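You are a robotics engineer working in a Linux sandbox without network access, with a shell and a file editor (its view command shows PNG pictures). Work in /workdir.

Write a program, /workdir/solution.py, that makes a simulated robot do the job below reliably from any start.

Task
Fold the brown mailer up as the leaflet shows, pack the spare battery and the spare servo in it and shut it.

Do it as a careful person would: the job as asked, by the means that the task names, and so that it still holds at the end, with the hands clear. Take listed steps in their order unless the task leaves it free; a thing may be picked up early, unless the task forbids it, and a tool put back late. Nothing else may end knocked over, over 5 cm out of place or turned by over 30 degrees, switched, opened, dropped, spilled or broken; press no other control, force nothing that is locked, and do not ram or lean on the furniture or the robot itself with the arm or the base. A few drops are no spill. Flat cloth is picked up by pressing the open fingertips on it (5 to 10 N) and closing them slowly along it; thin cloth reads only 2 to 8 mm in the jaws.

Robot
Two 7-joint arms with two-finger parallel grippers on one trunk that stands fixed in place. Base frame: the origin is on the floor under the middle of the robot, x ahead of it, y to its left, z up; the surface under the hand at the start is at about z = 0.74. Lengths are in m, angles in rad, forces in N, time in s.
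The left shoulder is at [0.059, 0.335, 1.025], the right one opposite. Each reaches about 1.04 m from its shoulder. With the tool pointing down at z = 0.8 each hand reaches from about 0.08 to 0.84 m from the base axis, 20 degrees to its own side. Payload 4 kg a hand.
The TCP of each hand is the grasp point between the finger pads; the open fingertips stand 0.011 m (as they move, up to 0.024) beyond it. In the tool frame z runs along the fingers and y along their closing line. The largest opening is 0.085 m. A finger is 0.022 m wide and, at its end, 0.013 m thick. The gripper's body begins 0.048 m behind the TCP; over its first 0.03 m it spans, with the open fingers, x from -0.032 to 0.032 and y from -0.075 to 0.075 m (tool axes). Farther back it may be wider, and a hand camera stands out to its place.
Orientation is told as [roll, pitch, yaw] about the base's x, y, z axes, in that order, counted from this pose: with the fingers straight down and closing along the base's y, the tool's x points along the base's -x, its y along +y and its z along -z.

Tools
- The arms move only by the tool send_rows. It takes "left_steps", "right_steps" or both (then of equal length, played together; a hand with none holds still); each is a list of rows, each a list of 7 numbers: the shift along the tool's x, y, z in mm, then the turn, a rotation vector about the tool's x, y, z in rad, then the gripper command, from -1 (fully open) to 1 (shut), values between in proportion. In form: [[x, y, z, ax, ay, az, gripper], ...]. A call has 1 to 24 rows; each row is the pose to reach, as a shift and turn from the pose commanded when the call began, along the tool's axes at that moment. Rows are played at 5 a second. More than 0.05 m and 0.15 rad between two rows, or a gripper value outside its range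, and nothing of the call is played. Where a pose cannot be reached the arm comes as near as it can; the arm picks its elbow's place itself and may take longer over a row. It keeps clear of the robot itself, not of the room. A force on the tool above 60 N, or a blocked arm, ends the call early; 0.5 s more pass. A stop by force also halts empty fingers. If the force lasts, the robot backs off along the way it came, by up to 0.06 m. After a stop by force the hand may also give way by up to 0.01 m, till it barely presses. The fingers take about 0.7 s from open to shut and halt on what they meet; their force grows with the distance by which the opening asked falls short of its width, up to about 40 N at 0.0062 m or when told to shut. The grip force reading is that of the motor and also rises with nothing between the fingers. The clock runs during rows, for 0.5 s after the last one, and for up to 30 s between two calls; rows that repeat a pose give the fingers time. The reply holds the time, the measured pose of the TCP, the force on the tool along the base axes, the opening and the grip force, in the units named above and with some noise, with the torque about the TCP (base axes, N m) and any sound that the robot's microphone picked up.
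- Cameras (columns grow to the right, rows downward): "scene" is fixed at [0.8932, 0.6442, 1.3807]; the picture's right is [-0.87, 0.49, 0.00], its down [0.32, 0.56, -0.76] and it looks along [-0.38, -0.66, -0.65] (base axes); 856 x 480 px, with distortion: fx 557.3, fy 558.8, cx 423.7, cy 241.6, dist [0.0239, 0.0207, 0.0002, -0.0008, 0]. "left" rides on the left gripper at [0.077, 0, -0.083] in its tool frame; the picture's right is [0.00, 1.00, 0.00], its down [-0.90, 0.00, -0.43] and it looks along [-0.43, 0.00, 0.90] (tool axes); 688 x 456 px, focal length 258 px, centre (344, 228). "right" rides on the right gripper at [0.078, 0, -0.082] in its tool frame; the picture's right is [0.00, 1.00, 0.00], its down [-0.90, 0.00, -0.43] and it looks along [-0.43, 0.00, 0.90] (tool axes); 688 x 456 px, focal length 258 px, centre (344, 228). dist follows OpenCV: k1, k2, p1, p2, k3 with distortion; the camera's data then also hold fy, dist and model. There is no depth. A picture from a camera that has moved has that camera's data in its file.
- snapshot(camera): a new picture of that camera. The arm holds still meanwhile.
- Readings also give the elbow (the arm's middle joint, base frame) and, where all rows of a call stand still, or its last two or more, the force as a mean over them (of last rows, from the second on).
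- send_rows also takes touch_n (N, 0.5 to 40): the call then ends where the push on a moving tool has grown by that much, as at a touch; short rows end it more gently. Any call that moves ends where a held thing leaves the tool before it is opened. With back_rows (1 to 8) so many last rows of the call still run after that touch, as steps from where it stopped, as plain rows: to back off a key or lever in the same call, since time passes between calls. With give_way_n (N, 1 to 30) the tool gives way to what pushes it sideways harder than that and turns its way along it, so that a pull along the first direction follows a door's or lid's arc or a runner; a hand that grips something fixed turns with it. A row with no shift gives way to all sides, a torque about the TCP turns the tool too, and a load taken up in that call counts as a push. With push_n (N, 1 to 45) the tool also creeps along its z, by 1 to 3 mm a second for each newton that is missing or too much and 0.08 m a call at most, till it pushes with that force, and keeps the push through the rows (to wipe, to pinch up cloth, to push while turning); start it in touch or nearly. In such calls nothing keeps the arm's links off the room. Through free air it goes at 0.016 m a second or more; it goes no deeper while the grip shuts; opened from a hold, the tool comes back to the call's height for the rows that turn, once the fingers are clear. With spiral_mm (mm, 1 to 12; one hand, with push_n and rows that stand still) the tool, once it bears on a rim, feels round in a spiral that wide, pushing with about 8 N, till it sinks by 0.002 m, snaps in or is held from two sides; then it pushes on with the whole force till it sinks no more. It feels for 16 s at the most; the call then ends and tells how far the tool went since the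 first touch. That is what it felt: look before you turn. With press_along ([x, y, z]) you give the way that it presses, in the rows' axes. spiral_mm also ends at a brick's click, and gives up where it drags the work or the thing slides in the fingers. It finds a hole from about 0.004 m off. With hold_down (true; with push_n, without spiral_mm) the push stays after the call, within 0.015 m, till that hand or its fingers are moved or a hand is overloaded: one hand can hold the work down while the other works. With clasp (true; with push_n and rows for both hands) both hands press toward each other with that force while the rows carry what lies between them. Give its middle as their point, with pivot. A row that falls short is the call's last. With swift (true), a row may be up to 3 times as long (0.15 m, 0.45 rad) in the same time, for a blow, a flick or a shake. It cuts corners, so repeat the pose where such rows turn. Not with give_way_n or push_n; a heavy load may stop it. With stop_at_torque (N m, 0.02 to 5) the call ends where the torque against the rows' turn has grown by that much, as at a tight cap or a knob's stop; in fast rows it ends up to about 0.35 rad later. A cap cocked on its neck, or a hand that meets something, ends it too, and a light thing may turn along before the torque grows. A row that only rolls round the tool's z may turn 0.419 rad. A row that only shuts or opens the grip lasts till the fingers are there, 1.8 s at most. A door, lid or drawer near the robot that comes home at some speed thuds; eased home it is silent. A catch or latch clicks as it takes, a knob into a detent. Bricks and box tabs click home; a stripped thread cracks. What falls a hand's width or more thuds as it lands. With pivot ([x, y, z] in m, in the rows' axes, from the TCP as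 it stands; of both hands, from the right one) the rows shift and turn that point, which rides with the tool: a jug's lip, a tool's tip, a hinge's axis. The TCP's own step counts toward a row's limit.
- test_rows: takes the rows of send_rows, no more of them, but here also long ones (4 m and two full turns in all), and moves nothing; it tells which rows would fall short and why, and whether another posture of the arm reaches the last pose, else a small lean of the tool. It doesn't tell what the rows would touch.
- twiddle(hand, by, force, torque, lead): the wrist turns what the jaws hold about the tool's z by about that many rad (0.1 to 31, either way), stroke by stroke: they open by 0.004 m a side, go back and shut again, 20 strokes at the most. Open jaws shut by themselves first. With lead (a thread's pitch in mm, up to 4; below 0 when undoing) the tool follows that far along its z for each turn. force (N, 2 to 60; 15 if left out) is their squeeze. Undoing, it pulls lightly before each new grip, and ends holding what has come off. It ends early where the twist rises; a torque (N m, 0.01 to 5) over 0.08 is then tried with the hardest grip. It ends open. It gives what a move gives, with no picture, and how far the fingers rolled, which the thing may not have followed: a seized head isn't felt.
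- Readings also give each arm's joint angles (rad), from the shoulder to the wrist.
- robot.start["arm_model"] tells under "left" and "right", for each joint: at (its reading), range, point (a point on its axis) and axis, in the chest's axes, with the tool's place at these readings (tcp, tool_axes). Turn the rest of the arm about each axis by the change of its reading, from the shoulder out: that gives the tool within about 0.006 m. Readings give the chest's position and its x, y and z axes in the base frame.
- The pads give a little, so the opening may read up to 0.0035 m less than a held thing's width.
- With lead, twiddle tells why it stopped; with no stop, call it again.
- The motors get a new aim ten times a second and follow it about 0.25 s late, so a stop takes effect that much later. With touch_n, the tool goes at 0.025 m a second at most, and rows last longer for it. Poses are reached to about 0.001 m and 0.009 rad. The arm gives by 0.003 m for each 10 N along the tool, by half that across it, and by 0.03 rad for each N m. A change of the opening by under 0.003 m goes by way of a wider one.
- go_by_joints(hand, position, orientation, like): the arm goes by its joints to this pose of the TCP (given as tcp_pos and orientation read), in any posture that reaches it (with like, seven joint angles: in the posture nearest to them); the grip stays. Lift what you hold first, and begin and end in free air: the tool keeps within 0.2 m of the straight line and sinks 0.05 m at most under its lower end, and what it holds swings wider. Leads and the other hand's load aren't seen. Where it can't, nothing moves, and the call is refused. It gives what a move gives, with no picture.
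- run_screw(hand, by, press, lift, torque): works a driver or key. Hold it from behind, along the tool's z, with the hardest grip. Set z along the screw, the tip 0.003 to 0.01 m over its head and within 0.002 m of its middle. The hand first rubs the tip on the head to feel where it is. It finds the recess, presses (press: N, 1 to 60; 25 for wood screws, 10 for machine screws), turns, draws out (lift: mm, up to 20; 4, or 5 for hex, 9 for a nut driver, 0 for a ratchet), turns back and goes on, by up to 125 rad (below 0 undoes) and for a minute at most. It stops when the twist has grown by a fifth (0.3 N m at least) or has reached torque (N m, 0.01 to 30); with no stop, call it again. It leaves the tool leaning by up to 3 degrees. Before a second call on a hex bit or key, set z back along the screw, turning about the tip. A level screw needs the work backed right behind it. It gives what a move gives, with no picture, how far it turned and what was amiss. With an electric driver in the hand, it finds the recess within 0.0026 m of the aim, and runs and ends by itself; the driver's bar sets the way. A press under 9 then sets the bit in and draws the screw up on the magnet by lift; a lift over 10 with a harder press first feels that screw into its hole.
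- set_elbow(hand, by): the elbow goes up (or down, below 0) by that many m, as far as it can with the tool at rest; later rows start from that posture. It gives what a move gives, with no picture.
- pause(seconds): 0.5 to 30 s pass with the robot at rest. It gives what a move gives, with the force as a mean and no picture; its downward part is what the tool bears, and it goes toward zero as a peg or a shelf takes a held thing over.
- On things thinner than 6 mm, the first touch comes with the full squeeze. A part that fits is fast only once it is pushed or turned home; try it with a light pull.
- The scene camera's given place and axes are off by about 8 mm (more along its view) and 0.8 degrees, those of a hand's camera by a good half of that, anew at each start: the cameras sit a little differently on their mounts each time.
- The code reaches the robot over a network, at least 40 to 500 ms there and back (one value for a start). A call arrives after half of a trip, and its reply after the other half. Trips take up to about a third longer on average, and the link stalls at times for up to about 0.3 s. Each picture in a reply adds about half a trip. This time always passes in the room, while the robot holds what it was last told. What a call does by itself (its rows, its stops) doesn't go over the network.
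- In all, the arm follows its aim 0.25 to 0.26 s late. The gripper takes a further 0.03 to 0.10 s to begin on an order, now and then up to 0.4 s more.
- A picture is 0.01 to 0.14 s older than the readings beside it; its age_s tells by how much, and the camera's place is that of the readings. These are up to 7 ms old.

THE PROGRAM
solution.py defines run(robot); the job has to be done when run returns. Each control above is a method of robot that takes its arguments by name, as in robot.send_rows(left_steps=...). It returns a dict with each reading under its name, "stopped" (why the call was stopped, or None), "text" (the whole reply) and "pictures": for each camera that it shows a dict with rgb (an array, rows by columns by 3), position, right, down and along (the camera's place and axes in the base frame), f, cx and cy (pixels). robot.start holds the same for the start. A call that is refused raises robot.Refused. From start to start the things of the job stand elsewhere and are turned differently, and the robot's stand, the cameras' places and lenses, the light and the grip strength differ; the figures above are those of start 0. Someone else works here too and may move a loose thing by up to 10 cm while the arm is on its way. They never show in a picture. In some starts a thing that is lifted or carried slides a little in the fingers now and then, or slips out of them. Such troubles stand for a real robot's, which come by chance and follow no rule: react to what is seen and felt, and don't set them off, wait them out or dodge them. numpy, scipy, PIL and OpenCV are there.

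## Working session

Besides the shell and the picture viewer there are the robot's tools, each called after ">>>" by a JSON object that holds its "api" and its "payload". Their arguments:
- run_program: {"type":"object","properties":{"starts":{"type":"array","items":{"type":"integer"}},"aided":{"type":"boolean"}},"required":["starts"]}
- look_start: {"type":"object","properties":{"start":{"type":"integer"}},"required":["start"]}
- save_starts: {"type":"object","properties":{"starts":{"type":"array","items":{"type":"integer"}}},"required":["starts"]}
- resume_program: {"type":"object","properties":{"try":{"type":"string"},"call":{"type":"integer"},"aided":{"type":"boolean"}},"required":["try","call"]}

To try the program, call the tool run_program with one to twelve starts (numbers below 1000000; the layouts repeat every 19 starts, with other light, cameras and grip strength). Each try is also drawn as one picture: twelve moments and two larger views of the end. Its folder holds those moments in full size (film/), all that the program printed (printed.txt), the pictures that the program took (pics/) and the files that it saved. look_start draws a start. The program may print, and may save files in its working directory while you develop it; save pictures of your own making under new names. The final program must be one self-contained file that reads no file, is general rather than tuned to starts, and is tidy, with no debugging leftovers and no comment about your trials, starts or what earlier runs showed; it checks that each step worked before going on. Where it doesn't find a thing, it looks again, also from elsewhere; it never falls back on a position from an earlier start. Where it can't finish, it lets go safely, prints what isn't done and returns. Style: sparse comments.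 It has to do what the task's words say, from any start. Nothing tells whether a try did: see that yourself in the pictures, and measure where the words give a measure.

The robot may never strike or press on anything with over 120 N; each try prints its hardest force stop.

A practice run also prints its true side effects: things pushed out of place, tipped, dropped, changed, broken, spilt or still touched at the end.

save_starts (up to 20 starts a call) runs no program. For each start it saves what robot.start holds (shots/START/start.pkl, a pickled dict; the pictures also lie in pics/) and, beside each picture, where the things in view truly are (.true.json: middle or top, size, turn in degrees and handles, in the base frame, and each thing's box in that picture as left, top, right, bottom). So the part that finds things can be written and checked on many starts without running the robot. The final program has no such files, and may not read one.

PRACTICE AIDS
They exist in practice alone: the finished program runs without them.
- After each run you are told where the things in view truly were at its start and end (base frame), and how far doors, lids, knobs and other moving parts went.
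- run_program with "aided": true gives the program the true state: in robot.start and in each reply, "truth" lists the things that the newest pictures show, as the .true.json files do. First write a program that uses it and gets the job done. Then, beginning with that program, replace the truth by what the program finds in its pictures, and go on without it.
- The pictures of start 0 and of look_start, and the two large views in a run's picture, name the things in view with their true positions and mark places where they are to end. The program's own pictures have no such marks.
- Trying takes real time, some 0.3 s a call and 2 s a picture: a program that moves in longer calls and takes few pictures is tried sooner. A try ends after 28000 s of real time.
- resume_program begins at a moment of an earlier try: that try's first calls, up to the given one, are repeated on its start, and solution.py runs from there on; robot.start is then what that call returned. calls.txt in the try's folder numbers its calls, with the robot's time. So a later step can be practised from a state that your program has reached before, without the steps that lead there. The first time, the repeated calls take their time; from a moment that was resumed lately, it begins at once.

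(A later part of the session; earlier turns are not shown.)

```bash
cd /workdir && cat dev/lib0.py dev/lib1.py dev/lib2.py
```

```text
import numpy as np
from scipy.spatial.transform import Rotation as Rot
np.set_printoptions(precision=1,suppress=True,linewidth=200)
DOWN=np.diag([-1.,1.,-1.])
def rpy(R): return Rot.from_matrix(R@DOWN.T).as_euler('xyz').tolist()
def from_rpy(a): return Rot.from_euler('xyz',a).as_matrix()@DOWN
def rot(axis,deg):
    if isinstance(axis,str): axis=np.eye(3)['xyz'.index(axis)]
    axis=np.array(axis,float)
    return Rot.from_rotvec(axis/np.linalg.norm(axis)*np.radians(deg)).as_matrix()
def V(*a): return np.array(a,float)
def grip_of(gap): return float(np.clip(1-2*gap/85.,-1,1))
class Rig:
    "mm everywhere"
    def __init__(s,robot):
        s.robot=robot; s.last=robot.start; s.cmd={}; s.gap={}
        for h in ('left','right'):
            s.sync(h); g=s.last[h+'_finger_gap']*1000; s.gap[h]=85. if g>83 else 0. if g<2 else g
        s.T={}; s.note(robot.start)
    def note(s,r):
        for t in r.get('truth') or []: s.T[t['name'].replace('brown mailer ','')]=dict(t,at=s.last['clock'])
    def pos(s,h): return np.array(s.last[h+'_tcp_pos'])*1000
    def ori(s,h): return from_rpy(s.last[h+'_orientation'])
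    def force(s,h): return np.array(s.last[h+'_ft_force'])
    def sync(s,h): s.cmd[h]=(s.pos(h),s.ori(h))
    def snap(s,cam):
        r=s.robot.snapshot(camera=cam); s.note(r); s.fresh=[t['name'].replace('brown mailer ','') for t in r.get('truth') or []]; return r['pictures'][cam]
    def angles(s,*cams,only=None):
        seen=set()
        for c in cams: s.snap(c); seen|=set(s.fresh)
        short=lambda n:''.join(w[0] for w in n.split()).upper()
        m=s.T['brown mailer']
        print('  t=%.0f'%s.last['clock'],m['centre'],m['yaw'],m['tilt'],' '.join('%s=%.0f'%(short(n),s.T[n]['now']) for n in sorted(seen) if 'now' in s.T[n] and (abs(s.T[n]['now'])>.5 or short(n)==only)))
    def play(s,paths,**kw):
        n=max(len(p) for p in paths.values())
        paths={h:list(p)+[p[-1]]*(n-len(p)) for h,p in paths.items()}
        for i in range(0,n,24):
            args={}
            for h,p in paths.items():
                p0,R0=s.cmd[h]
                args[h+'_steps']=[[*map(float,R0.T@(q-p0)),*map(float,Rot.from_matrix(R0.T@R).as_rotvec()),grip_of(g)] for q,R,g in p[i:i+24]]
            s.last=s.robot.send_rows(**args,**kw)
            open('replies.txt','a').write('--- %s %s\n%s\n'%(list(paths),kw,s.last['text']))
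            for h,p in paths.items():
                q,R,g=p[i:i+24][-1]; s.cmd[h]=(q,R); s.gap[h]=g
            short='out of reach' in s.last['text']
            if 'held thing left' in (s.last['stopped'] or '') and not kw:
                k=int(s.last['stopped'].split('row ')[1].split()[0].strip(':')); print('  (left the tool, row %d)'%k)
                for h in paths: s.sync(h)
                return s.play({h:p[i+k-1:] for h,p in paths.items()})
            if short: print('  SHORT',notes(s))
            if s.last['stopped'] or 'push_n' in kw or short:
                for h in paths: s.sync(h)
                if s.last['stopped'] or short: return s.last['stopped'] or 'short'
    def path(s,h,ways,step=25,turn=.12):
        p0,R0=s.cmd[h]; g0=s.gap[h]; out=[]
        for w in ways:
            p,R,g=(list(w)+[None,None])[:3]
            p=p0 if p is None else np.array(p,float); R=R0 if R is None else R; g=g0 if g is None else g
            rv=Rot.from_matrix(R0.T@R).as_rotvec()
            n=max(1,int(np.ceil(max(np.linalg.norm(p-p0)/step,np.linalg.norm(rv)/turn))))
            out+=[(p0+(p-p0)*k/n,R0@Rot.from_rotvec(rv*k/n).as_matrix(),g0+(g-g0)*k/n) for k in range(1,n+1)]
            p0,R0,g0=p,R,g
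        return out
    def go(s,h,p=None,R=None,g=None,step=25,**kw): return s.play({h:s.path(h,[(p,R,g)],step)},**kw)
    def via(s,h,ways,step=25,**kw): return s.play({h:s.path(h,ways,step)},**kw)
    def joints(s,h,p,R,**kw):
        s.last=s.robot.go_by_joints(hand=h,position=(np.array(p)/1000).tolist(),orientation=rpy(R),**kw); s.cmd[h]=(np.array(p,float),R)
    def extra(s): return [l for l in s.last['text'].split('\n') if not l.startswith(('left_','right_','chest','clock'))]
CAM_AXES=np.array([[0,1,0],[-.903,0,-.4295],[-.4295,0,.903]]).T
CAM_AT=V(77.5,0,-82.5)
def unit(v): v=np.array(v,float); return v/np.linalg.norm(v)
def cam_pose(at,target,up):
    d=unit(np.array(target,float)-at); right=unit(np.cross(d,up)); down=np.cross(d,right)
    R=Rot.from_matrix(np.array([right,down,d]).T@CAM_AXES.T).as_matrix()
    return np.array(at,float)-R@CAM_AT,R
FLAT={'back wall':(0,73.1),'front wall':(0,-72.5),'left back ear':(-94.9,71.4),'left front ear':(-94.9,-71.4),'right back ear':(94.9,71.4),'right front ear':(94.9,-71.4),
'left inner wall':(-163.8,0),'right inner wall':(163.8,0),'left outer wall':(-105.1,0),'right outer wall':(105.1,0),'left wall top':(-134.9,0),'right wall top':(134.9,0),
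'left lid wing':(-86.2,144.4),'right lid wing':(86.2,144.4),'lid':(0,144.4),'tuck flap':(0,212.1),'brown mailer':(0,0)}
PIV={'back wall':(0,46.5),'front wall':(0,-46.5),'left outer wall':(-78.3,0),'right outer wall':(78.3,0)}
class Frame:
    def __init__(s,x,y,yaw,z=740.): s.o=V(x,y,z); s.yaw=yaw; s.R=rot('z',yaw)
    def p(s,*a): return s.o+s.R@np.array(a if len(a)==3 else a[0],float)
    def inv(s,p): return s.R.T@(p-s.o)
def true_frame(r):
    m=r.T['brown mailer']; A=[(0,0)]; B=[m['centre'][:2]]
    fresh={n:t for n,t in r.T.items() if t['at']==m['at']}
    flat=all(abs(t.get('now',0))<1 for n,t in fresh.items() if n in FLAT)
    for n,t in fresh.items():
        if n in PIV: A.append(PIV[n]); B.append(t['pivot'][:2])
        if flat and n in FLAT: A.append(FLAT[n]); B.append(t['centre'][:2])
    A=np.array(A,float); B=np.array(B)*1000; a=A-A.mean(0); b=B-B.mean(0)
    yaw=np.degrees(np.arctan2((a[:,0]*b[:,1]-a[:,1]*b[:,0]).sum(),(a*b).sum())) if len(A)>2 else m['yaw']
    yaw=m['yaw']+np.clip((yaw-m['yaw']+180)%360-180,-.5,.5)
    o=B.mean(0)-rot('z',yaw)[:2,:2]@A.mean(0)
    return Frame(*o,yaw)
def hand(cam,lx=0,ly=0):
    "camera side at heading cam (deg); wrist leaning by lx, ly (deg) toward +x, +y"
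    R=rot('z',cam-180)@DOWN
    a=np.hypot(lx,ly)
    return rot((-ly,lx,0),a)@R if a else R
def tip_len(g): return float(np.interp(g,[0,10,20,40,60,85],[24,24.3,24.1,22.5,19,11]))
def tcp(F,tip,R,g=0,off=(0,0,0)):
    Rw=F.R@R
    return F.p(tip)-Rw@(V(0,0,tip_len(g))+off),Rw,g
def low(R,g=0):
    return 11*abs(R[2,0])+(g/2+6.5)*abs(R[2,1])
def skew(a): return np.array([[0,-a[2],a[1]],[a[2],0,-a[0]],[-a[1],a[0],0]])
class Kin:
    def __init__(s,start,h):
        m=start['arm_model'][h]; s.h=h; s.side=1 if h=='left' else -1
        s.at=np.array(m['at']); s.lim=np.array(m['range']); s.o=np.array(start['chest position'])*1000
        s.pt=np.array(m['point'])*1000+s.o; s.ax=np.array(m['axis']); s.ax/=np.linalg.norm(s.ax,axis=1)[:,None]
        s.tcp=np.array(m['tcp'])*1000+s.o; s.R=Rot.from_matrix(np.array(m['tool_axes']).T).as_matrix()
        s.K=[skew(a) for a in s.ax]; s.K2=[k@k for k in s.K]
    def fk(s,q):
        R=np.eye(3); t=np.zeros(3); P=np.zeros((7,3)); A=np.zeros((7,3))
        for i in range(7):
            P[i]=R@s.pt[i]+t; A[i]=R@s.ax[i]; d=q[i]-s.at[i]
            R=R@(np.eye(3)+np.sin(d)*s.K[i]+(1-np.cos(d))*s.K2[i]); t=P[i]-R@s.pt[i]
        return R@s.tcp+t,R@s.R,P,A
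    def ik(s,p,R,q,rest=None,n=40):
        q=np.array(q,float)
        for k in range(n):
            p1,R1,P,A=s.fk(q)
            e=np.r_[(p-p1)/300,Rot.from_matrix(R@R1.T).as_rotvec()]
            J=np.vstack([np.cross(A,p1-P).T/300,A.T])
            Ji=J.T@np.linalg.inv(J@J.T+1e-3*np.eye(6))
            dq=Ji@e
            if rest is not None and k<n-5:
                w=np.array([.3,0,.3,0,.05,0,0])*(rest-q); dq+=w-Ji@(J@w)
            q+=dq*min(1,.5/(np.abs(dq).max()+1e-9))
            q[[0,2,4,6]]=(q[[0,2,4,6]]+np.pi)%(2*np.pi)-np.pi
            q[[1,3,5]]=np.clip(q[[1,3,5]],s.lim[[1,3,5],0],s.lim[[1,3,5],1])
            if rest is None and np.abs(e).max()<1e-4: break
        return q,np.abs(e).max()
REST=np.array([-.2,.4,-.5,1.6,.2,1.3,0])
def jump(r,h,p,R,g=None):
    k=Kin(r.robot.start,h); q,e=k.ik(p,R,REST,REST)
    r.joints(h,p,R,like=np.clip(q,k.lim[:,0],k.lim[:,1]).tolist())
    print('  jump',h,'ik',np.degrees(q),'%.3f'%e,'got',np.degrees(r.last[h+'_joint angles']))
    if g is not None and g!=r.gap[h]: r.go(h,g=g)
def notes(r): return [l[:200] for l in r.extra() if 'joints allow' not in l and 'by as much as was asked' not in l]
import builtins
def print(*a):
    with open('log.txt','a') as f: builtins.print(*a,file=f)
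X,Y,Z=np.eye(3)
def put(tip,R,g=0,at=(0,0)):
    "mailer-frame pose with the point `at` of the fingertip plane on tip"
    return np.array(tip,float)-R@V(at[0],at[1],tip_len(g)),R,g
def world(F,poses): return [(F.p(p),F.R@R,g) for p,R,g in poses]
def rise(pose,*d): return (pose[0]+V(*d),*pose[1:])
def heading(R):
    "camera heading and lean rotation of a hand orientation"
    lean=Rot.align_vectors([-R[:,2]],[V(0,0,1)])[0]; x=lean.inv().apply(R[:,0])
    return np.degrees(np.arctan2(x[1],x[0])),lean.as_rotvec()
TIP=np.array([(a*x,b*y,z) for x,y,z in ((11,6.5,0),(7.5,13,-6)) for a in (1,-1) for b in (1,-1)])
def bulge(R,d): return float((TIP@R.T@d).max())
def against(hinge,out,up,a,L,s,R):
    "shut fingers on the outer side of a flap at angle a, their end s from its free edge"
    u=out*cosd(a)+up*sind(a); n=out*sind(a)-up*cosd(a); edge=hinge+L*u+1.5*n
    k=np.cross(out,up); z=unit(R[:,2]-k*(R[:,2]@k)); m=np.cross(k,z)
    if z@n>0: return put(edge+s*z+m*bulge(R,-m),R)
    return put(edge-s*u+n*bulge(R,-n),R)
class Bot(Rig):
    def q(s,h): return np.array(s.last[h+'_joint angles'])
    def glide(s,h,p,R,g,top=None,spin=0):
        p0,R0=s.cmd[h]; g0=s.gap[h]
        a0,l0=heading(R0); a1,l1=heading(R); da=(a1-a0+180)%360-180+360*spin
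        top=max(p0[2],p[2]) if top is None else max(top,p0[2],p[2])
        A=V(*p0[:2],top); B=V(*p[:2],top)
        n=int(max(1,np.ceil(np.linalg.norm(B-A)/45),np.ceil(np.hypot(np.radians(da),np.linalg.norm(l1-l0))/.135)))
        out=[(p0+(A-p0)*k,R0,g0) for k in np.linspace(0,1,int(np.ceil((top-p0[2])/45))+1)[1:]]
        out+=[(A+(B-A)*k,Rot.from_rotvec(l0+(l1-l0)*k).as_matrix()@hand(a0+da*k),g0+(g-g0)*k) for k in np.linspace(0,1,n+1)[1:]]
        return out+[(B+(p-B)*k,R,g) for k in np.linspace(0,1,int(np.ceil((top-p[2])/35))+1)[1:]]
    def route(s,h,P,top=None):
        side=1 if h=='left' else -1; sh=V(59,335*side,0)
        def j7(p,R):
            w=p-R[:,2]*311-sh; return (np.degrees(np.arctan2(w[1],w[0]))-heading(R)[0])*side
        now=np.degrees(s.q(h)[6]); a=j7(*s.cmd[h]); a+=360*round((now-a)/360); b=(j7(*P[:2])+180)%360-180
        a0,a1=heading(s.cmd[h][1])[0],heading(P[1])[0]; da=(a1-a0+180)%360-180
        spin=int(round((-(b-a)*side-da)/360))
        return s.glide(h,*P,top,spin),b
    def reach(s,top=None,**goal):
        R={h:s.route(h,P,top) for h,P in goal.items()}
        s.play({h:v[0] for h,v in R.items()})
        for h in goal: print('  reach',h,np.degrees(s.q(h)).round(),'j7 guess %.0f'%R[h][1])
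def press(r,F,h,x,y,R,n=35,g=0,z=3,along=(0,0,-1),top=None,bias=None,**other):
    P=put((x,y,low(R,g)+z+2),R,g)
    r.reach(top,**{h:world(F,[rise(P,0,0,12)])[0]},**other); r.via(h,world(F,[rise(P,0,0,3),P]))
    r.play({h:[(*r.cmd[h],g)]*8},push_n=n,hold_down=True,press_along=(r.cmd[h][1].T@F.R@unit(along)).tolist()); rep(r,F,'hold',h)
    if bias is not None:
        d=(F.R@V(*bias,0)+r.force(h)*V(1,1,0))*.8; p,Q=r.cmd[h]
        r.play({h:[(p+d/2,Q,g)]+[(p+d,Q,g)]*3},push_n=n,hold_down=True,press_along=(Q.T@-Z).tolist()); rep(r,F,'bias',h)
def look(r,*c):
    r.angles(*c); return true_frame(r)
def lift(r,*hs,d=60):
    P={}
    for h in hs:
        p,R=r.cmd[h]; p=p+r.force(h)*V(.8,.8,0)*(np.linalg.norm(r.force(h))>3); g=r.gap[h]
        P[h]=[(p+Z*z,R,g) for z in [3,9,16,*np.linspace(16,d+12,int(d//40)+2)[1:]]]
    r.play(P)
    for h in hs: r.sync(h)
def pry(r,F,h,hinge,out,L,R,ov,amax=55,top=None):
    hinge=V(*hinge,0); e=11
    at=lambda a,rad,z: put(hinge+rad*(out*cosd(a)+Z*sind(a))+out*e+Z*z,R)
    r.reach(top,**{h:world(F,[at(0,L+5,14)])[0]})
    r.via(h,world(F,[at(0,L+5,4),at(0,L+5,.5),at(0,L+2,0),at(0,L,-1),at(0,L-3,-2),at(0,L-ov*.7,-3),at(0,L-ov,-3.5),at(0,L-ov,-3.5)])); rep(r,F,'push',h)
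    r.via(h,world(F,[at(a,L-ov,-3.5+min(a,30)/10) for a in [2,4,6,*np.arange(9,amax+1,4),amax,amax]])); rep(r,F,'lifted',h)
    r.via(h,world(F,[at(amax,L-ov/2,0),at(amax,L+2,0),at(amax-5,L+10,0)]))
def herd(r,F,G,at=(117,68),top=900):
    "two fingers clasp opposite edges and carry the flat blank from F to G"
    turn=(G.yaw-F.yaw+180)%360-180; M=Frame(*(F.o+G.o)[:2]/2,F.yaw+turn/2)
    def pose(h,play,z):
        s=1 if h=='left' else -1; d=M.p(-s*at[0],at[1],0)-V(59,335*s,0)
        cam=180*round((np.degrees(np.arctan2(d[1],d[0]))-M.yaw)/180)
        return put((-s*(at[0]+11+play),at[1],z),hand(cam))
    H=('left','right')
    r.reach(top,**{h:world(F,[pose(h,7,15)])[0] for h in H})
    n=int(max(np.linalg.norm(G.o-F.o)/8,abs(turn)/3))+2; ks=(1-np.cos(np.linspace(0,np.pi,n+1)[1:]))/2
    Fs=[Frame(*(F.o+(G.o-F.o)*k)[:2],F.yaw+turn*k) for k in ks]
    r.play({h:world(F,[pose(h,7,4),pose(h,7,.3),pose(h,3,.3),pose(h,0,.3),pose(h,-2,.3),pose(h,-2,.3)])+[world(K,[pose(h,-2,.3)])[0] for K in Fs]+world(G,[pose(h,-2,.3)]) for h in H})
    for h in H: rep(r,G,'herd',h)
    r.play({h:world(G,[pose(h,0,.3),pose(h,4,1),pose(h,6,10),pose(h,6,50),pose(h,6,90)]) for h in H})
def back_pose(R,a,lid,tk,s,x=0):
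    u=lambda b:Y*cosd(b)+Z*sind(b)
    return against(V(x,46.5,1.5)+53.1*u(a)+89.5*u(a+lid),Y,Z,a+lid+tk,47,s,R)
def back_path(T,amax,x=0):
    "finger under the tuck, sliding down the lid onto the back wall as the flap comes up"
    u=lambda b:Y*cosd(b)+Z*sind(b); out=[]
    for a in [0,1.5,3,*np.arange(6,amax,4.),amax,amax]:
        lid=np.interp(a,[0,6,30,60,105],[0,6,14,16,9]); tk=T+np.interp(a,[0,5,55,65],[0,5,5,0])
        d=np.interp(a,[0,20,40,56,72,92,108,116],[175.6,165.6,165.6,146,115,90,58,42])
        R=hand(-90,0,np.interp(a,[0,10,50,110,140],[15,15,33,33,15]))
        A=V(x,46.5,1.5); B=A+53.1*u(a); C=B+89.5*u(a+lid)
        if d>142.6: P=against(C,Y,Z,a+lid+tk,47,189.6-d,R)
        elif d>53.1: P=against(B,Y,Z,a+lid,89.5,142.6-d,R)
        else: P=against(A,Y,Z,a,53.1,53.1-d,R)
        out.append((P,dict(back=a,lid=lid,tuck=tk)))
    return out
def mirrored(s,cam,lx,ly): return hand(cam if s>0 else 180-cam,s*lx,ly)
STUB=np.vstack([TIP,TIP-V(0,0,12)])
def on_face(hinge,out,up,a,rad,R):
    n=out*sind(a)-up*cosd(a)
    return put(hinge+rad*(out*cosd(a)+up*sind(a))+n*(1.5-(STUB@R.T@n).min()),R)
EAR={1:([0,40,80,120,160],[178,145,105,90,90],[47,45,35,30,28],[-3,-14,-24,-25,-25]),-1:([0,60,160],[270,270,270],[20,20,12],[-5,-8,-6])}
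def ear_pose(s,e,w,a,h=25,rad=28,K=None):
    hv=e*Y*cosd(w)+Z*sind(w); nv=-e*Y*sind(w)+Z*cosd(w); K=K or EAR[e]
    return on_face(V(s*75,e*46.5,1.5)+h*hv,s*X,nv,a,rad,mirrored(s,*[np.interp(a,K[0],v) for v in K[1:]]))
def side_state(s,o,t,i):
    "hinge points and directions of a side flap"
    u=lambda b:s*X*cosd(b)+Z*sind(b)
    A=V(s*78.3,0,1.5); B=A+53*u(o); C=B+6.9*u(o+t); return A,B,C
def roll_pose(s,o,t,i,rad,R,g,y=0):
    "the inner finger of the open hand on the inner wall, rad from its crease"
    C=side_state(s,o,t,i)[2]+Y*y; a=o+t+i; u=s*X*cosd(a)+Z*sind(a); n=s*X*sind(a)-Z*cosd(a)
    k=-np.sign(R[0,1])*s
    pts=np.array([(x*w,k*(g/2+b),z) for w,b,z in ((11,0,0),(11,6.5,0),(7.5,13,-6),(7.5,13,-20),(11,0,-20)) for x in (1,-1)])
    at=V(0,k*(g/2+3),0); d=((pts-at)@R.T@n).min()
    return put(C+rad*u+n*(1.5-d),R,g,at[:2])
def pinch_front(r,F,s,w=90,n=25,top=None,**other):
    h='right' if s>0 else 'left'; R=mirrored(s,0,20,0); y=-46.5-40*cosd(w)
    P=lambda z,g:(put((s*42,y,z),R)[0],R,g)
    r.reach(top,**{h:world(F,[P(75,26)])[0]},**other)
    r.via(h,world(F,[P(35,26),P(35,26),P(35,0),P(35,0)])); rep(r,F,'pinched',h)
    r.play({h:[(*r.cmd[h],0)]*7},push_n=n,hold_down=True,press_along=(r.cmd[h][1].T@-Z).tolist()); rep(r,F,'hold',h)
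def unpinch(r,h,d=70):
    p,R=r.cmd[h]; f=r.force(h)*V(.8,.8,.3)
    r.play({h:[(p+f/2,R,0),(p+f,R,0),(p+f,R,0),(p+f,R,26),(p+f,R,26),(p+f+Z*20,R,26),(p+f+Z*45,R,26),(p+f+Z*d,R,26)]}); r.sync(h)
def fold_ear(r,F,s,e,w,a0,amax=160,top=None):
    h='right' if s>0 else 'left'
    P=lambda a:ear_pose(s,e,w+np.interp(a,[0,20,70,120],[0,4,4,0 if e<0 else -8]),a)
    S=rise(P(a0),0,e*8,0)
    r.reach(top,**{h:world(F,[rise(S,s*45,0,45)])[0]})
    r.via(h,world(F,[rise(S,s*25,0,5),S]+[P(a) for a in [*np.arange(a0,amax,12),amax,amax]])); rep(r,F,'ear',h); r.angles(h)
    r.via(h,world(F,[P(a) for a in np.arange(amax,70,-10)]+[rise(P(75),s*10,0,0),rise(P(75),s*45,0,40)])); r.angles(h)
```

```bash
cd /workdir && cat dev/e13.py dev/e14.py dev/e15.py dev/lib3.py dev/e20.py dev/e21.py dev/e23.py
```

```text
def front(r,F):
    R=hand(90)
    press(r,F,'left',-28,28,hand(135,-20,26),35,bias=(0,-5),right=world(F,[put((-28,-125,60),R)])[0]); F=look(r,'right')
    pry(r,F,'right',(-28,-46.5),-Y,52,R,9)
    r.go('right',r.cmd['right'][0]+F.R@V(0,-15,10)); F=look(r,'right')
    a0=r.T['front wall']['now']; assert a0>10
    P=lambda a: against(V(36,-46.5,1.5),-Y,Z,a,52,np.interp(a,[0,45,70],[10,12,15]),R)
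    r.via('right',world(F,[rise(P(a0),0,-22,10),rise(P(a0),0,-20,0),rise(P(a0),0,-8,0)]+[P(a) for a in [*np.arange(a0,150,10),150,150]])); rep(r,F,'fold','right'); r.angles('right')
    r.robot.pause(seconds=8)
    r.via('right',world(F,[P(a) for a in [*np.arange(140,100,-12),*np.arange(100,64,-6)]])); r.angles('right')
    lift(r,'left','right',d=70)
def back(r,F):
    R=hand(-90)
    r.reach(900,left=world(F,[put((-60,260,160),R)])[0])
    press(r,F,'right',25,155,hand(-62,15,-30),30,top=900,bias=(0,4),left=world(F,[put((-30,260,120),R)])[0]); F=look(r,'left')
    pry(r,F,'left',(-15,189.1),Y,47,R,9,48)
    r.go('left',r.cmd['left'][0]+F.R@V(0,20,30)); F=look(r,'left','right')
    T=r.T['tuck flap']['now']; assert T>10
    lift(r,'right',d=100)
    P=[p for p,_ in back_path(T,140)]
    press(r,F,'right',160,0,hand(90,28,0),30,top=850,left=world(F,[rise(P[0],0,12,40)])[0]); F=look(r,'left')
    r.via('left',world(F,[rise(P[0],0,12,1),rise(P[0],0,4,1)])); rep(r,F,'start','left')
    for k in range(0,len(P),10):
        r.via('left',world(F,P[k:k+10])); rep(r,F,'fold','left'); r.angles('left')
    r.robot.pause(seconds=6)
    r.via('left',world(F,P[::-1][:23])); r.angles('left')
    r.go('left',r.cmd['left'][0]+F.R@V(0,20,40)); r.angles('left','scene')
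    lift(r,'right',d=50)
    r.reach(1000,left=world(F,[put((-210,0,120),hand(180))])[0])
def ears(r,s):
    F=look(r,'left','right'); h='right' if s>0 else 'left'; nm=h+' %s ear'
    pinch_front(r,F,-s,r.T['front wall']['now'],top=900,**{h:world(F,[put((s*150,-80,110),mirrored(s,270,20,-5))])[0]}); F=look(r,h)
    fold_ear(r,F,s,-1,90,min(0,r.T[nm%'front']['now']))
    F=look(r,h); fold_ear(r,F,s,1,r.T['back wall']['now'],0)
    r.angles('scene')
def run(robot):
    r=Bot(robot); F=true_frame(r)
    herd(r,F,Frame(315,30,-90)); F=look(r,'left','right')
    front(r,F); F=look(r,'left','right')
    back(r,F); F=look(r,'left','right','scene')
    herd(r,F,Frame(460,20,-90),(189,24),860)
    ears(r,1); unpinch(r,'left')
    ears(r,-1)
def run(robot):
    r=Bot(robot); F=look(r,'left','right')
    a0=r.T['tuck flap']['now']; R=hand(-90,-5,0)
    P=lambda a: against(V(-15,189.1,1.5),Y,Z,a,47,np.interp(a,[15,45,70],[10,12,15]),R)
    r.via('left',world(F,[rise(P(a0),0,14,10),rise(P(a0),0,12,0),rise(P(a0),0,5,0)]+[P(a) for a in [*np.arange(a0,105,9),105,105]])); rep(r,F,'fold','left'); r.angles('left')
    r.via('left',world(F,[P(a) for a in np.arange(95,44,-10)]+[rise(P(45),0,10,10),rise(P(45),0,10,60)])); r.angles('left')
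    lift(r,'right',d=100)
    R=hand(0)
    G=lambda y,z,g,R=R:(put((-10,y,z),R)[0],R,g)
    press(r,F,'right',160,0,hand(90,28,0),30,top=880,left=world(F,[G(200,70,56)])[0]); F=look(r,'left')
    r.via('left',world(F,[G(200,22,56),G(195,22,42),G(191,22,28),G(189.1,22,14),G(189.1,22,0),G(189.1,22,0),G(189.1,22,0)])); rep(r,F,'pinch','left'); r.angles('left')
    def A(a):
        R=hand(0,0,-np.interp(a,[60,135],[0,15])); rad=142.6+np.interp(a,[0,30],[0,2])
        return put(V(-10,46.5+rad*cosd(a),1.5+rad*sind(a))-R[:,2]*20.5,R)
    for lo,hi in ((4,30),(30,70),(70,110),(110,137)):
        r.via('left',world(F,[A(a) for a in [*np.arange(lo,hi,7),hi]])); rep(r,F,'arc','left'); r.angles('left','scene')
    r.robot.pause(seconds=6)
    r.via('left',world(F,[A(a) for a in [*np.arange(130,80,-8),80]])); rep(r,F,'arc','left'); r.angles('left','scene')
    r.via('left',world(F,[(*A(80)[:2],g) for g in (20,40,60,60)]+[(*rise(A(80),0,0,50)[:2],60)])); r.angles('left','scene')
    lift(r,'right',d=50); r.angles('right','scene')
def ears(r,s):
    F=look(r,'left','right'); h='right' if s>0 else 'left'; nm=h+' %s ear'
    pinch_front(r,F,-s,r.T['front wall']['now'],top=900,**{h:world(F,[put((s*150,-80,110),mirrored(s,270,20,-5))])[0]}); F=look(r,h)
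    fold_ear(r,F,s,-1,90,min(0,r.T[nm%'front']['now']))
    F=look(r,h); fold_ear(r,F,s,1,r.T['back wall']['now'],0)
    r.angles('scene')
def run(robot):
    r=Bot(robot); F=look(r,'left','right','scene')
    r.reach(1000,left=world(F,[put((-210,0,120),hand(180))])[0]); F=look(r,'left','right','scene')
    herd(r,F,Frame(460,20,-90),(189,24),860)
    ears(r,1); unpinch(r,'left')
    ears(r,-1)
FINGER=np.array([(x*w,b,z) for w,b,z in ((11,-3,0),(11,3.5,0),(7.5,10,-6)) for x in (1,-1)])
def finger_on(hinge,out,a,L,s,R,g,k):
    "finger k of the open hand on the outer side of a flap at angle a, its end s from the free edge"
    u=out*cosd(a)+Z*sind(a); n=out*sind(a)-Z*cosd(a); edge=hinge+L*u+1.5*n; pts=(FINGER*V(1,k,1))@R.T
    ax=np.cross(out,Z); z=unit(R[:,2]-ax*(R[:,2]@ax)); m=np.cross(ax,z); at=(0,k*(g/2+3))
    if z@n>0 and a<180: return put(edge+s*z-m*(pts@m).min(),R,g,at)
    return put(edge-s*u-n*(pts@n).min(),R,g,at)
def keyed(K,step):
    "rows between keyframes, the first three numbers being crease angles"
    K=np.array(K,float); out=[K[0]]
    for a,b in zip(K,K[1:]):
        n=int(max(1,np.ceil(np.abs(b-a)[:3].sum()/step))); out+=[a+(b-a)*k/n for k in range(1,n+1)]
    return out
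def shut_on(s,o,t,i,e,lean): return against(side_state(s,o,t,i)[2],s*X,Z,o+t+i,50.8,e,mirrored(s,270,lean,-10))
def open_on(s,o,t,i,e,lean,g):
    R=mirrored(s,270,lean,-10)
    return finger_on(side_state(s,o,t,i)[2],s*X,o+t+i,50.8,e,R,4*round(g/4),-np.sign(R[0,1])*s)
def side_angles(r,h): return [r.T.get(h+n,{'now':0})['now'] for n in (' outer wall',' wall top',' inner wall')]
def side_pry(r,F,s):
    h='right' if s>0 else 'left'
    R=mirrored(s,180,0,0)
    r.reach(900,**{h:world(F,[put((s*205,-26,80),R)])[0]}); F=look(r,h)
    pry(r,F,h,(s*133,-26),s*X,55.3,R,8,61)
    r.go(h,r.cmd[h][0]+F.R@V(s*25,0,10))
def side_up(r,s):
    h='right' if s>0 else 'left'; F=look(r,h); o,t,i=side_angles(r,h); assert o*2+t+i>12
    P=[shut_on(s,*k) for k in keyed([(o,t,i,14,8),(o+20,t+6,i+6,15,10),(60,t+6,i+8,15,12),(93,t+10,i+14,15,12),(92,15,95,14,12)],8)]
    r.reach(**{h:world(F,[rise(P[0],s*15,0,30)])[0]})
    r.via(h,world(F,[rise(P[0],s*15,0,0),rise(P[0],s*5,0,0)]+P)); rep(r,F,'up',h); r.angles(h)
    r.via(h,world(F,[rise(P[-1],s*x,0,z) for x,z in ((0,12),(5,26),(15,42),(35,58),(65,66),(95,60))])); r.angles(h)
def side_iron(r,s):
    h='right' if s>0 else 'left'; F=look(r,h); o,t,i=side_angles(r,h)
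    P=[shut_on(s,*k) for k in keyed([(o,t,i,46,15),(90,t+5,i+5,47,10)],8)]
    Q=[put((s*x,0,z),mirrored(s,270,a,-10)) for x,z,a in ((80,62,6),(77,60,4),(74,58,2),(72,55,0),(71,52,0),(72,50,0))]
    r.reach(**{h:world(F,[rise(P[0],s*15,0,0)])[0]})
    r.via(h,world(F,P)); rep(r,F,'iron',h); r.angles(h)
    for k in (0,2,4): r.via(h,world(F,Q[k:k+2])); rep(r,F,'iron',h); r.angles(h)
    r.robot.pause(seconds=5)
    r.via(h,world(F,[rise(Q[-1],s*x,0,z) for x,z in ((0,8),(4,16),(12,28),(20,45),(20,60))])); r.angles(h)
def side_roll(r,s):
    h='right' if s>0 else 'left'; F=look(r,h); o,t,i=side_angles(r,h)
    K=[(o,t,i,25,15,48),(92,t+12,i+12,23,15,48),(92,82,35,22,13,42),(91,89,50,21,8,32),(91,90,72,19,3,20),(90,90,90,15,0,8)]
    P=[open_on(s,*K[0])]
    r.reach(**{h:world(F,[rise(P[0],s*10,0,10)])[0]})
    for k in range(5):
        P=[open_on(s,*k) for k in keyed(K[k:k+2],7)]
        r.via(h,world(F,P)); rep(r,F,'roll',h); r.angles(h)
    r.via(h,world(F,[(*P[-1][:2],0)]*2)); rep(r,F,'shut',h); r.angles(h)
    r.via(h,world(F,[(*P[-1][:2],30)]*2+[(*rise(P[-1],0,0,70)[:2],30)])); r.angles(h)
def side_seat(r,s,n=25):
    h='right' if s>0 else 'left'; F=look(r,h)
    press(r,F,h,s*75,0,mirrored(s,270,0,-10),n,z=57); r.angles(h); lift(r,h,d=30); r.angles(h)
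def side_lock(r,s):
    h='right' if s>0 else 'left'; F=look(r,h); o,t,i=side_angles(r,h)
    P=[shut_on(s,*k) for k in keyed([(o,t,i,46,15),(90,t+5,i+5,47,10)],8)]
    Q=lambda x,z,a=0,g=0:(put((s*x,0,z),mirrored(s,270,a,-10))[0],mirrored(s,270,a,-10),g)
    r.reach(**{h:world(F,[rise(P[0],s*15,0,0)])[0]})
    r.via(h,world(F,P+[Q(*k) for k in ((80,62,6),(77,60,4),(74,58,2),(72,55),(71,52),(72,50),(75,50))])); rep(r,F,'iron',h); r.angles(h)
    r.robot.pause(seconds=5)
    for K in ([(75,52,0,0),(74,52,0,26)],[(70,48,0,26),(68,45,0,26)],[(70,41,0,20),(72,37,0,16)],[(74,33,0,12),(75,28,0,8)],[(75,24,0,8),(75,20,0,8)],[(75,20,0,0)]):
        r.via(h,world(F,[Q(*k) for k in K])); rep(r,F,'roll',h); r.angles(h)
    r.via(h,world(F,[Q(75,22,0,30),Q(75,22,0,30),Q(75,85,0,30)])); r.angles(h)
def straddle(s,o,rad,lean,g):
    "the outer pad's end on the outer wall, rad from its foot"
    R=mirrored(s,270,lean,-10); k=np.sign(R[0,1])*s; g=4*round(g/4)
    return put(V(s*78.3,0,1.5)+rad*(s*X*cosd(o)+Z*sind(o))+1.5*(s*X*sind(o)-Z*cosd(o)),R,g,(0,k*g/2))
def side_roll(r,s):
    h='right' if s>0 else 'left'; F=look(r,h); o,t,i=side_angles(r,h)
    K=[(o-4,44,32,44),(70,44,27,44),(91,45,18,40),(91,37,10,38),(91,31,4,32),(91,26,0,20),(91,25,0,14),(91,25,0,8),(91,19,0,8),(91,13,0,8),(91,8,0,8)]
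    P=[straddle(s,*K[0])]
    r.via(h,world(F,[rise(P[0],s*10,0,55),rise(P[0],s*5,0,25),rise(P[0],s*3,0,10)]))
    for a,b in ((0,2),(2,4),(4,5),(5,7),(7,8),(8,9),(9,10)):
        P=[straddle(s,*k) for k in keyed(K[a:b+1],7)]
        r.via(h,world(F,P)); rep(r,F,'roll',h); r.angles(h)
    r.via(h,world(F,[(*rise(P[-1],0,0,8)[:2],8),(*rise(P[-1],0,0,8)[:2],30),(*rise(P[-1],0,0,8)[:2],30),(*rise(P[-1],0,0,80)[:2],30)])); r.angles(h)
def run(robot):
    r=Bot(robot); r.gap['right']=0; h='right'; s=1
    F=look(r,'left','right'); r.T.setdefault('left outer wall',{'now':50,'at':0})
    r.via(h,world(F,[rise(ear_grip(s,a,0),0,0,-3) for a in [*np.arange(60,88,5),88,88]])); rep(r,F,'raised',h); r.angles(h)
    side_roll(r,-1); side_seat(r,-1)
    unpinch(r,'right'); r.angles('left','right','scene')
def carry(r,F,G,s,w=90,n=25,top=None,**other):
    h='right' if s>0 else 'left'; R=mirrored(s,0,20,0); y=-46.5-40*cosd(w)
    P=lambda z,g:(put((s*42,y,z),R)[0],R,g)
    r.reach(top,**{h:world(F,[P(75,26)])[0]},**other)
    r.via(h,world(F,[P(35,26),P(35,26),P(35,0),P(35,0)])); rep(r,F,'pinched',h)
    r.via(h,world(G,[P(35,0),P(35,0)]),step=10)
    r.play({h:[(*r.cmd[h],0)]*7},push_n=n,hold_down=True,press_along=(r.cmd[h][1].T@-Z).tolist()); rep(r,G,'hold',h)
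def run(robot):
    r=Bot(robot); F=look(r,'left','right')
    G=Frame(440,20,-90)
    carry(r,F,G,-1,now(r,'front wall',86),top=900)
    side_pry(r,G,1); side_up(r,1); side_iron(r,1); side_roll(r,1); side_seat(r,1)
    unpinch(r,'left'); r.angles('left','right','scene')
def run(robot):
    r=Bot(robot); F=look(r,'left','right'); b=83; r.T.setdefault('back wall',{'now':83,'at':0})
    press_rim(r,F,1,top=900,left=world(F,[rise(wing_pose(-1,b,0,0),-60,10,20)])[0])
    wing(r,-1); lift(r,'right',d=60); F=look(r,'left','right')
    press_rim(r,F,-1,top=930,right=world(F,[tuck_grip(b,0,6,40,90)])[0])
    tuck(r)
    r.reach(right=world(F,[rise(wing_pose(1,b,0,0),60,10,20)])[0])
    wing(r,1); r.angles('left','right','scene')
    shut_lid(r)
    lift(r,'left',d=100); r.robot.pause(seconds=5); r.angles('left','right','scene')
```

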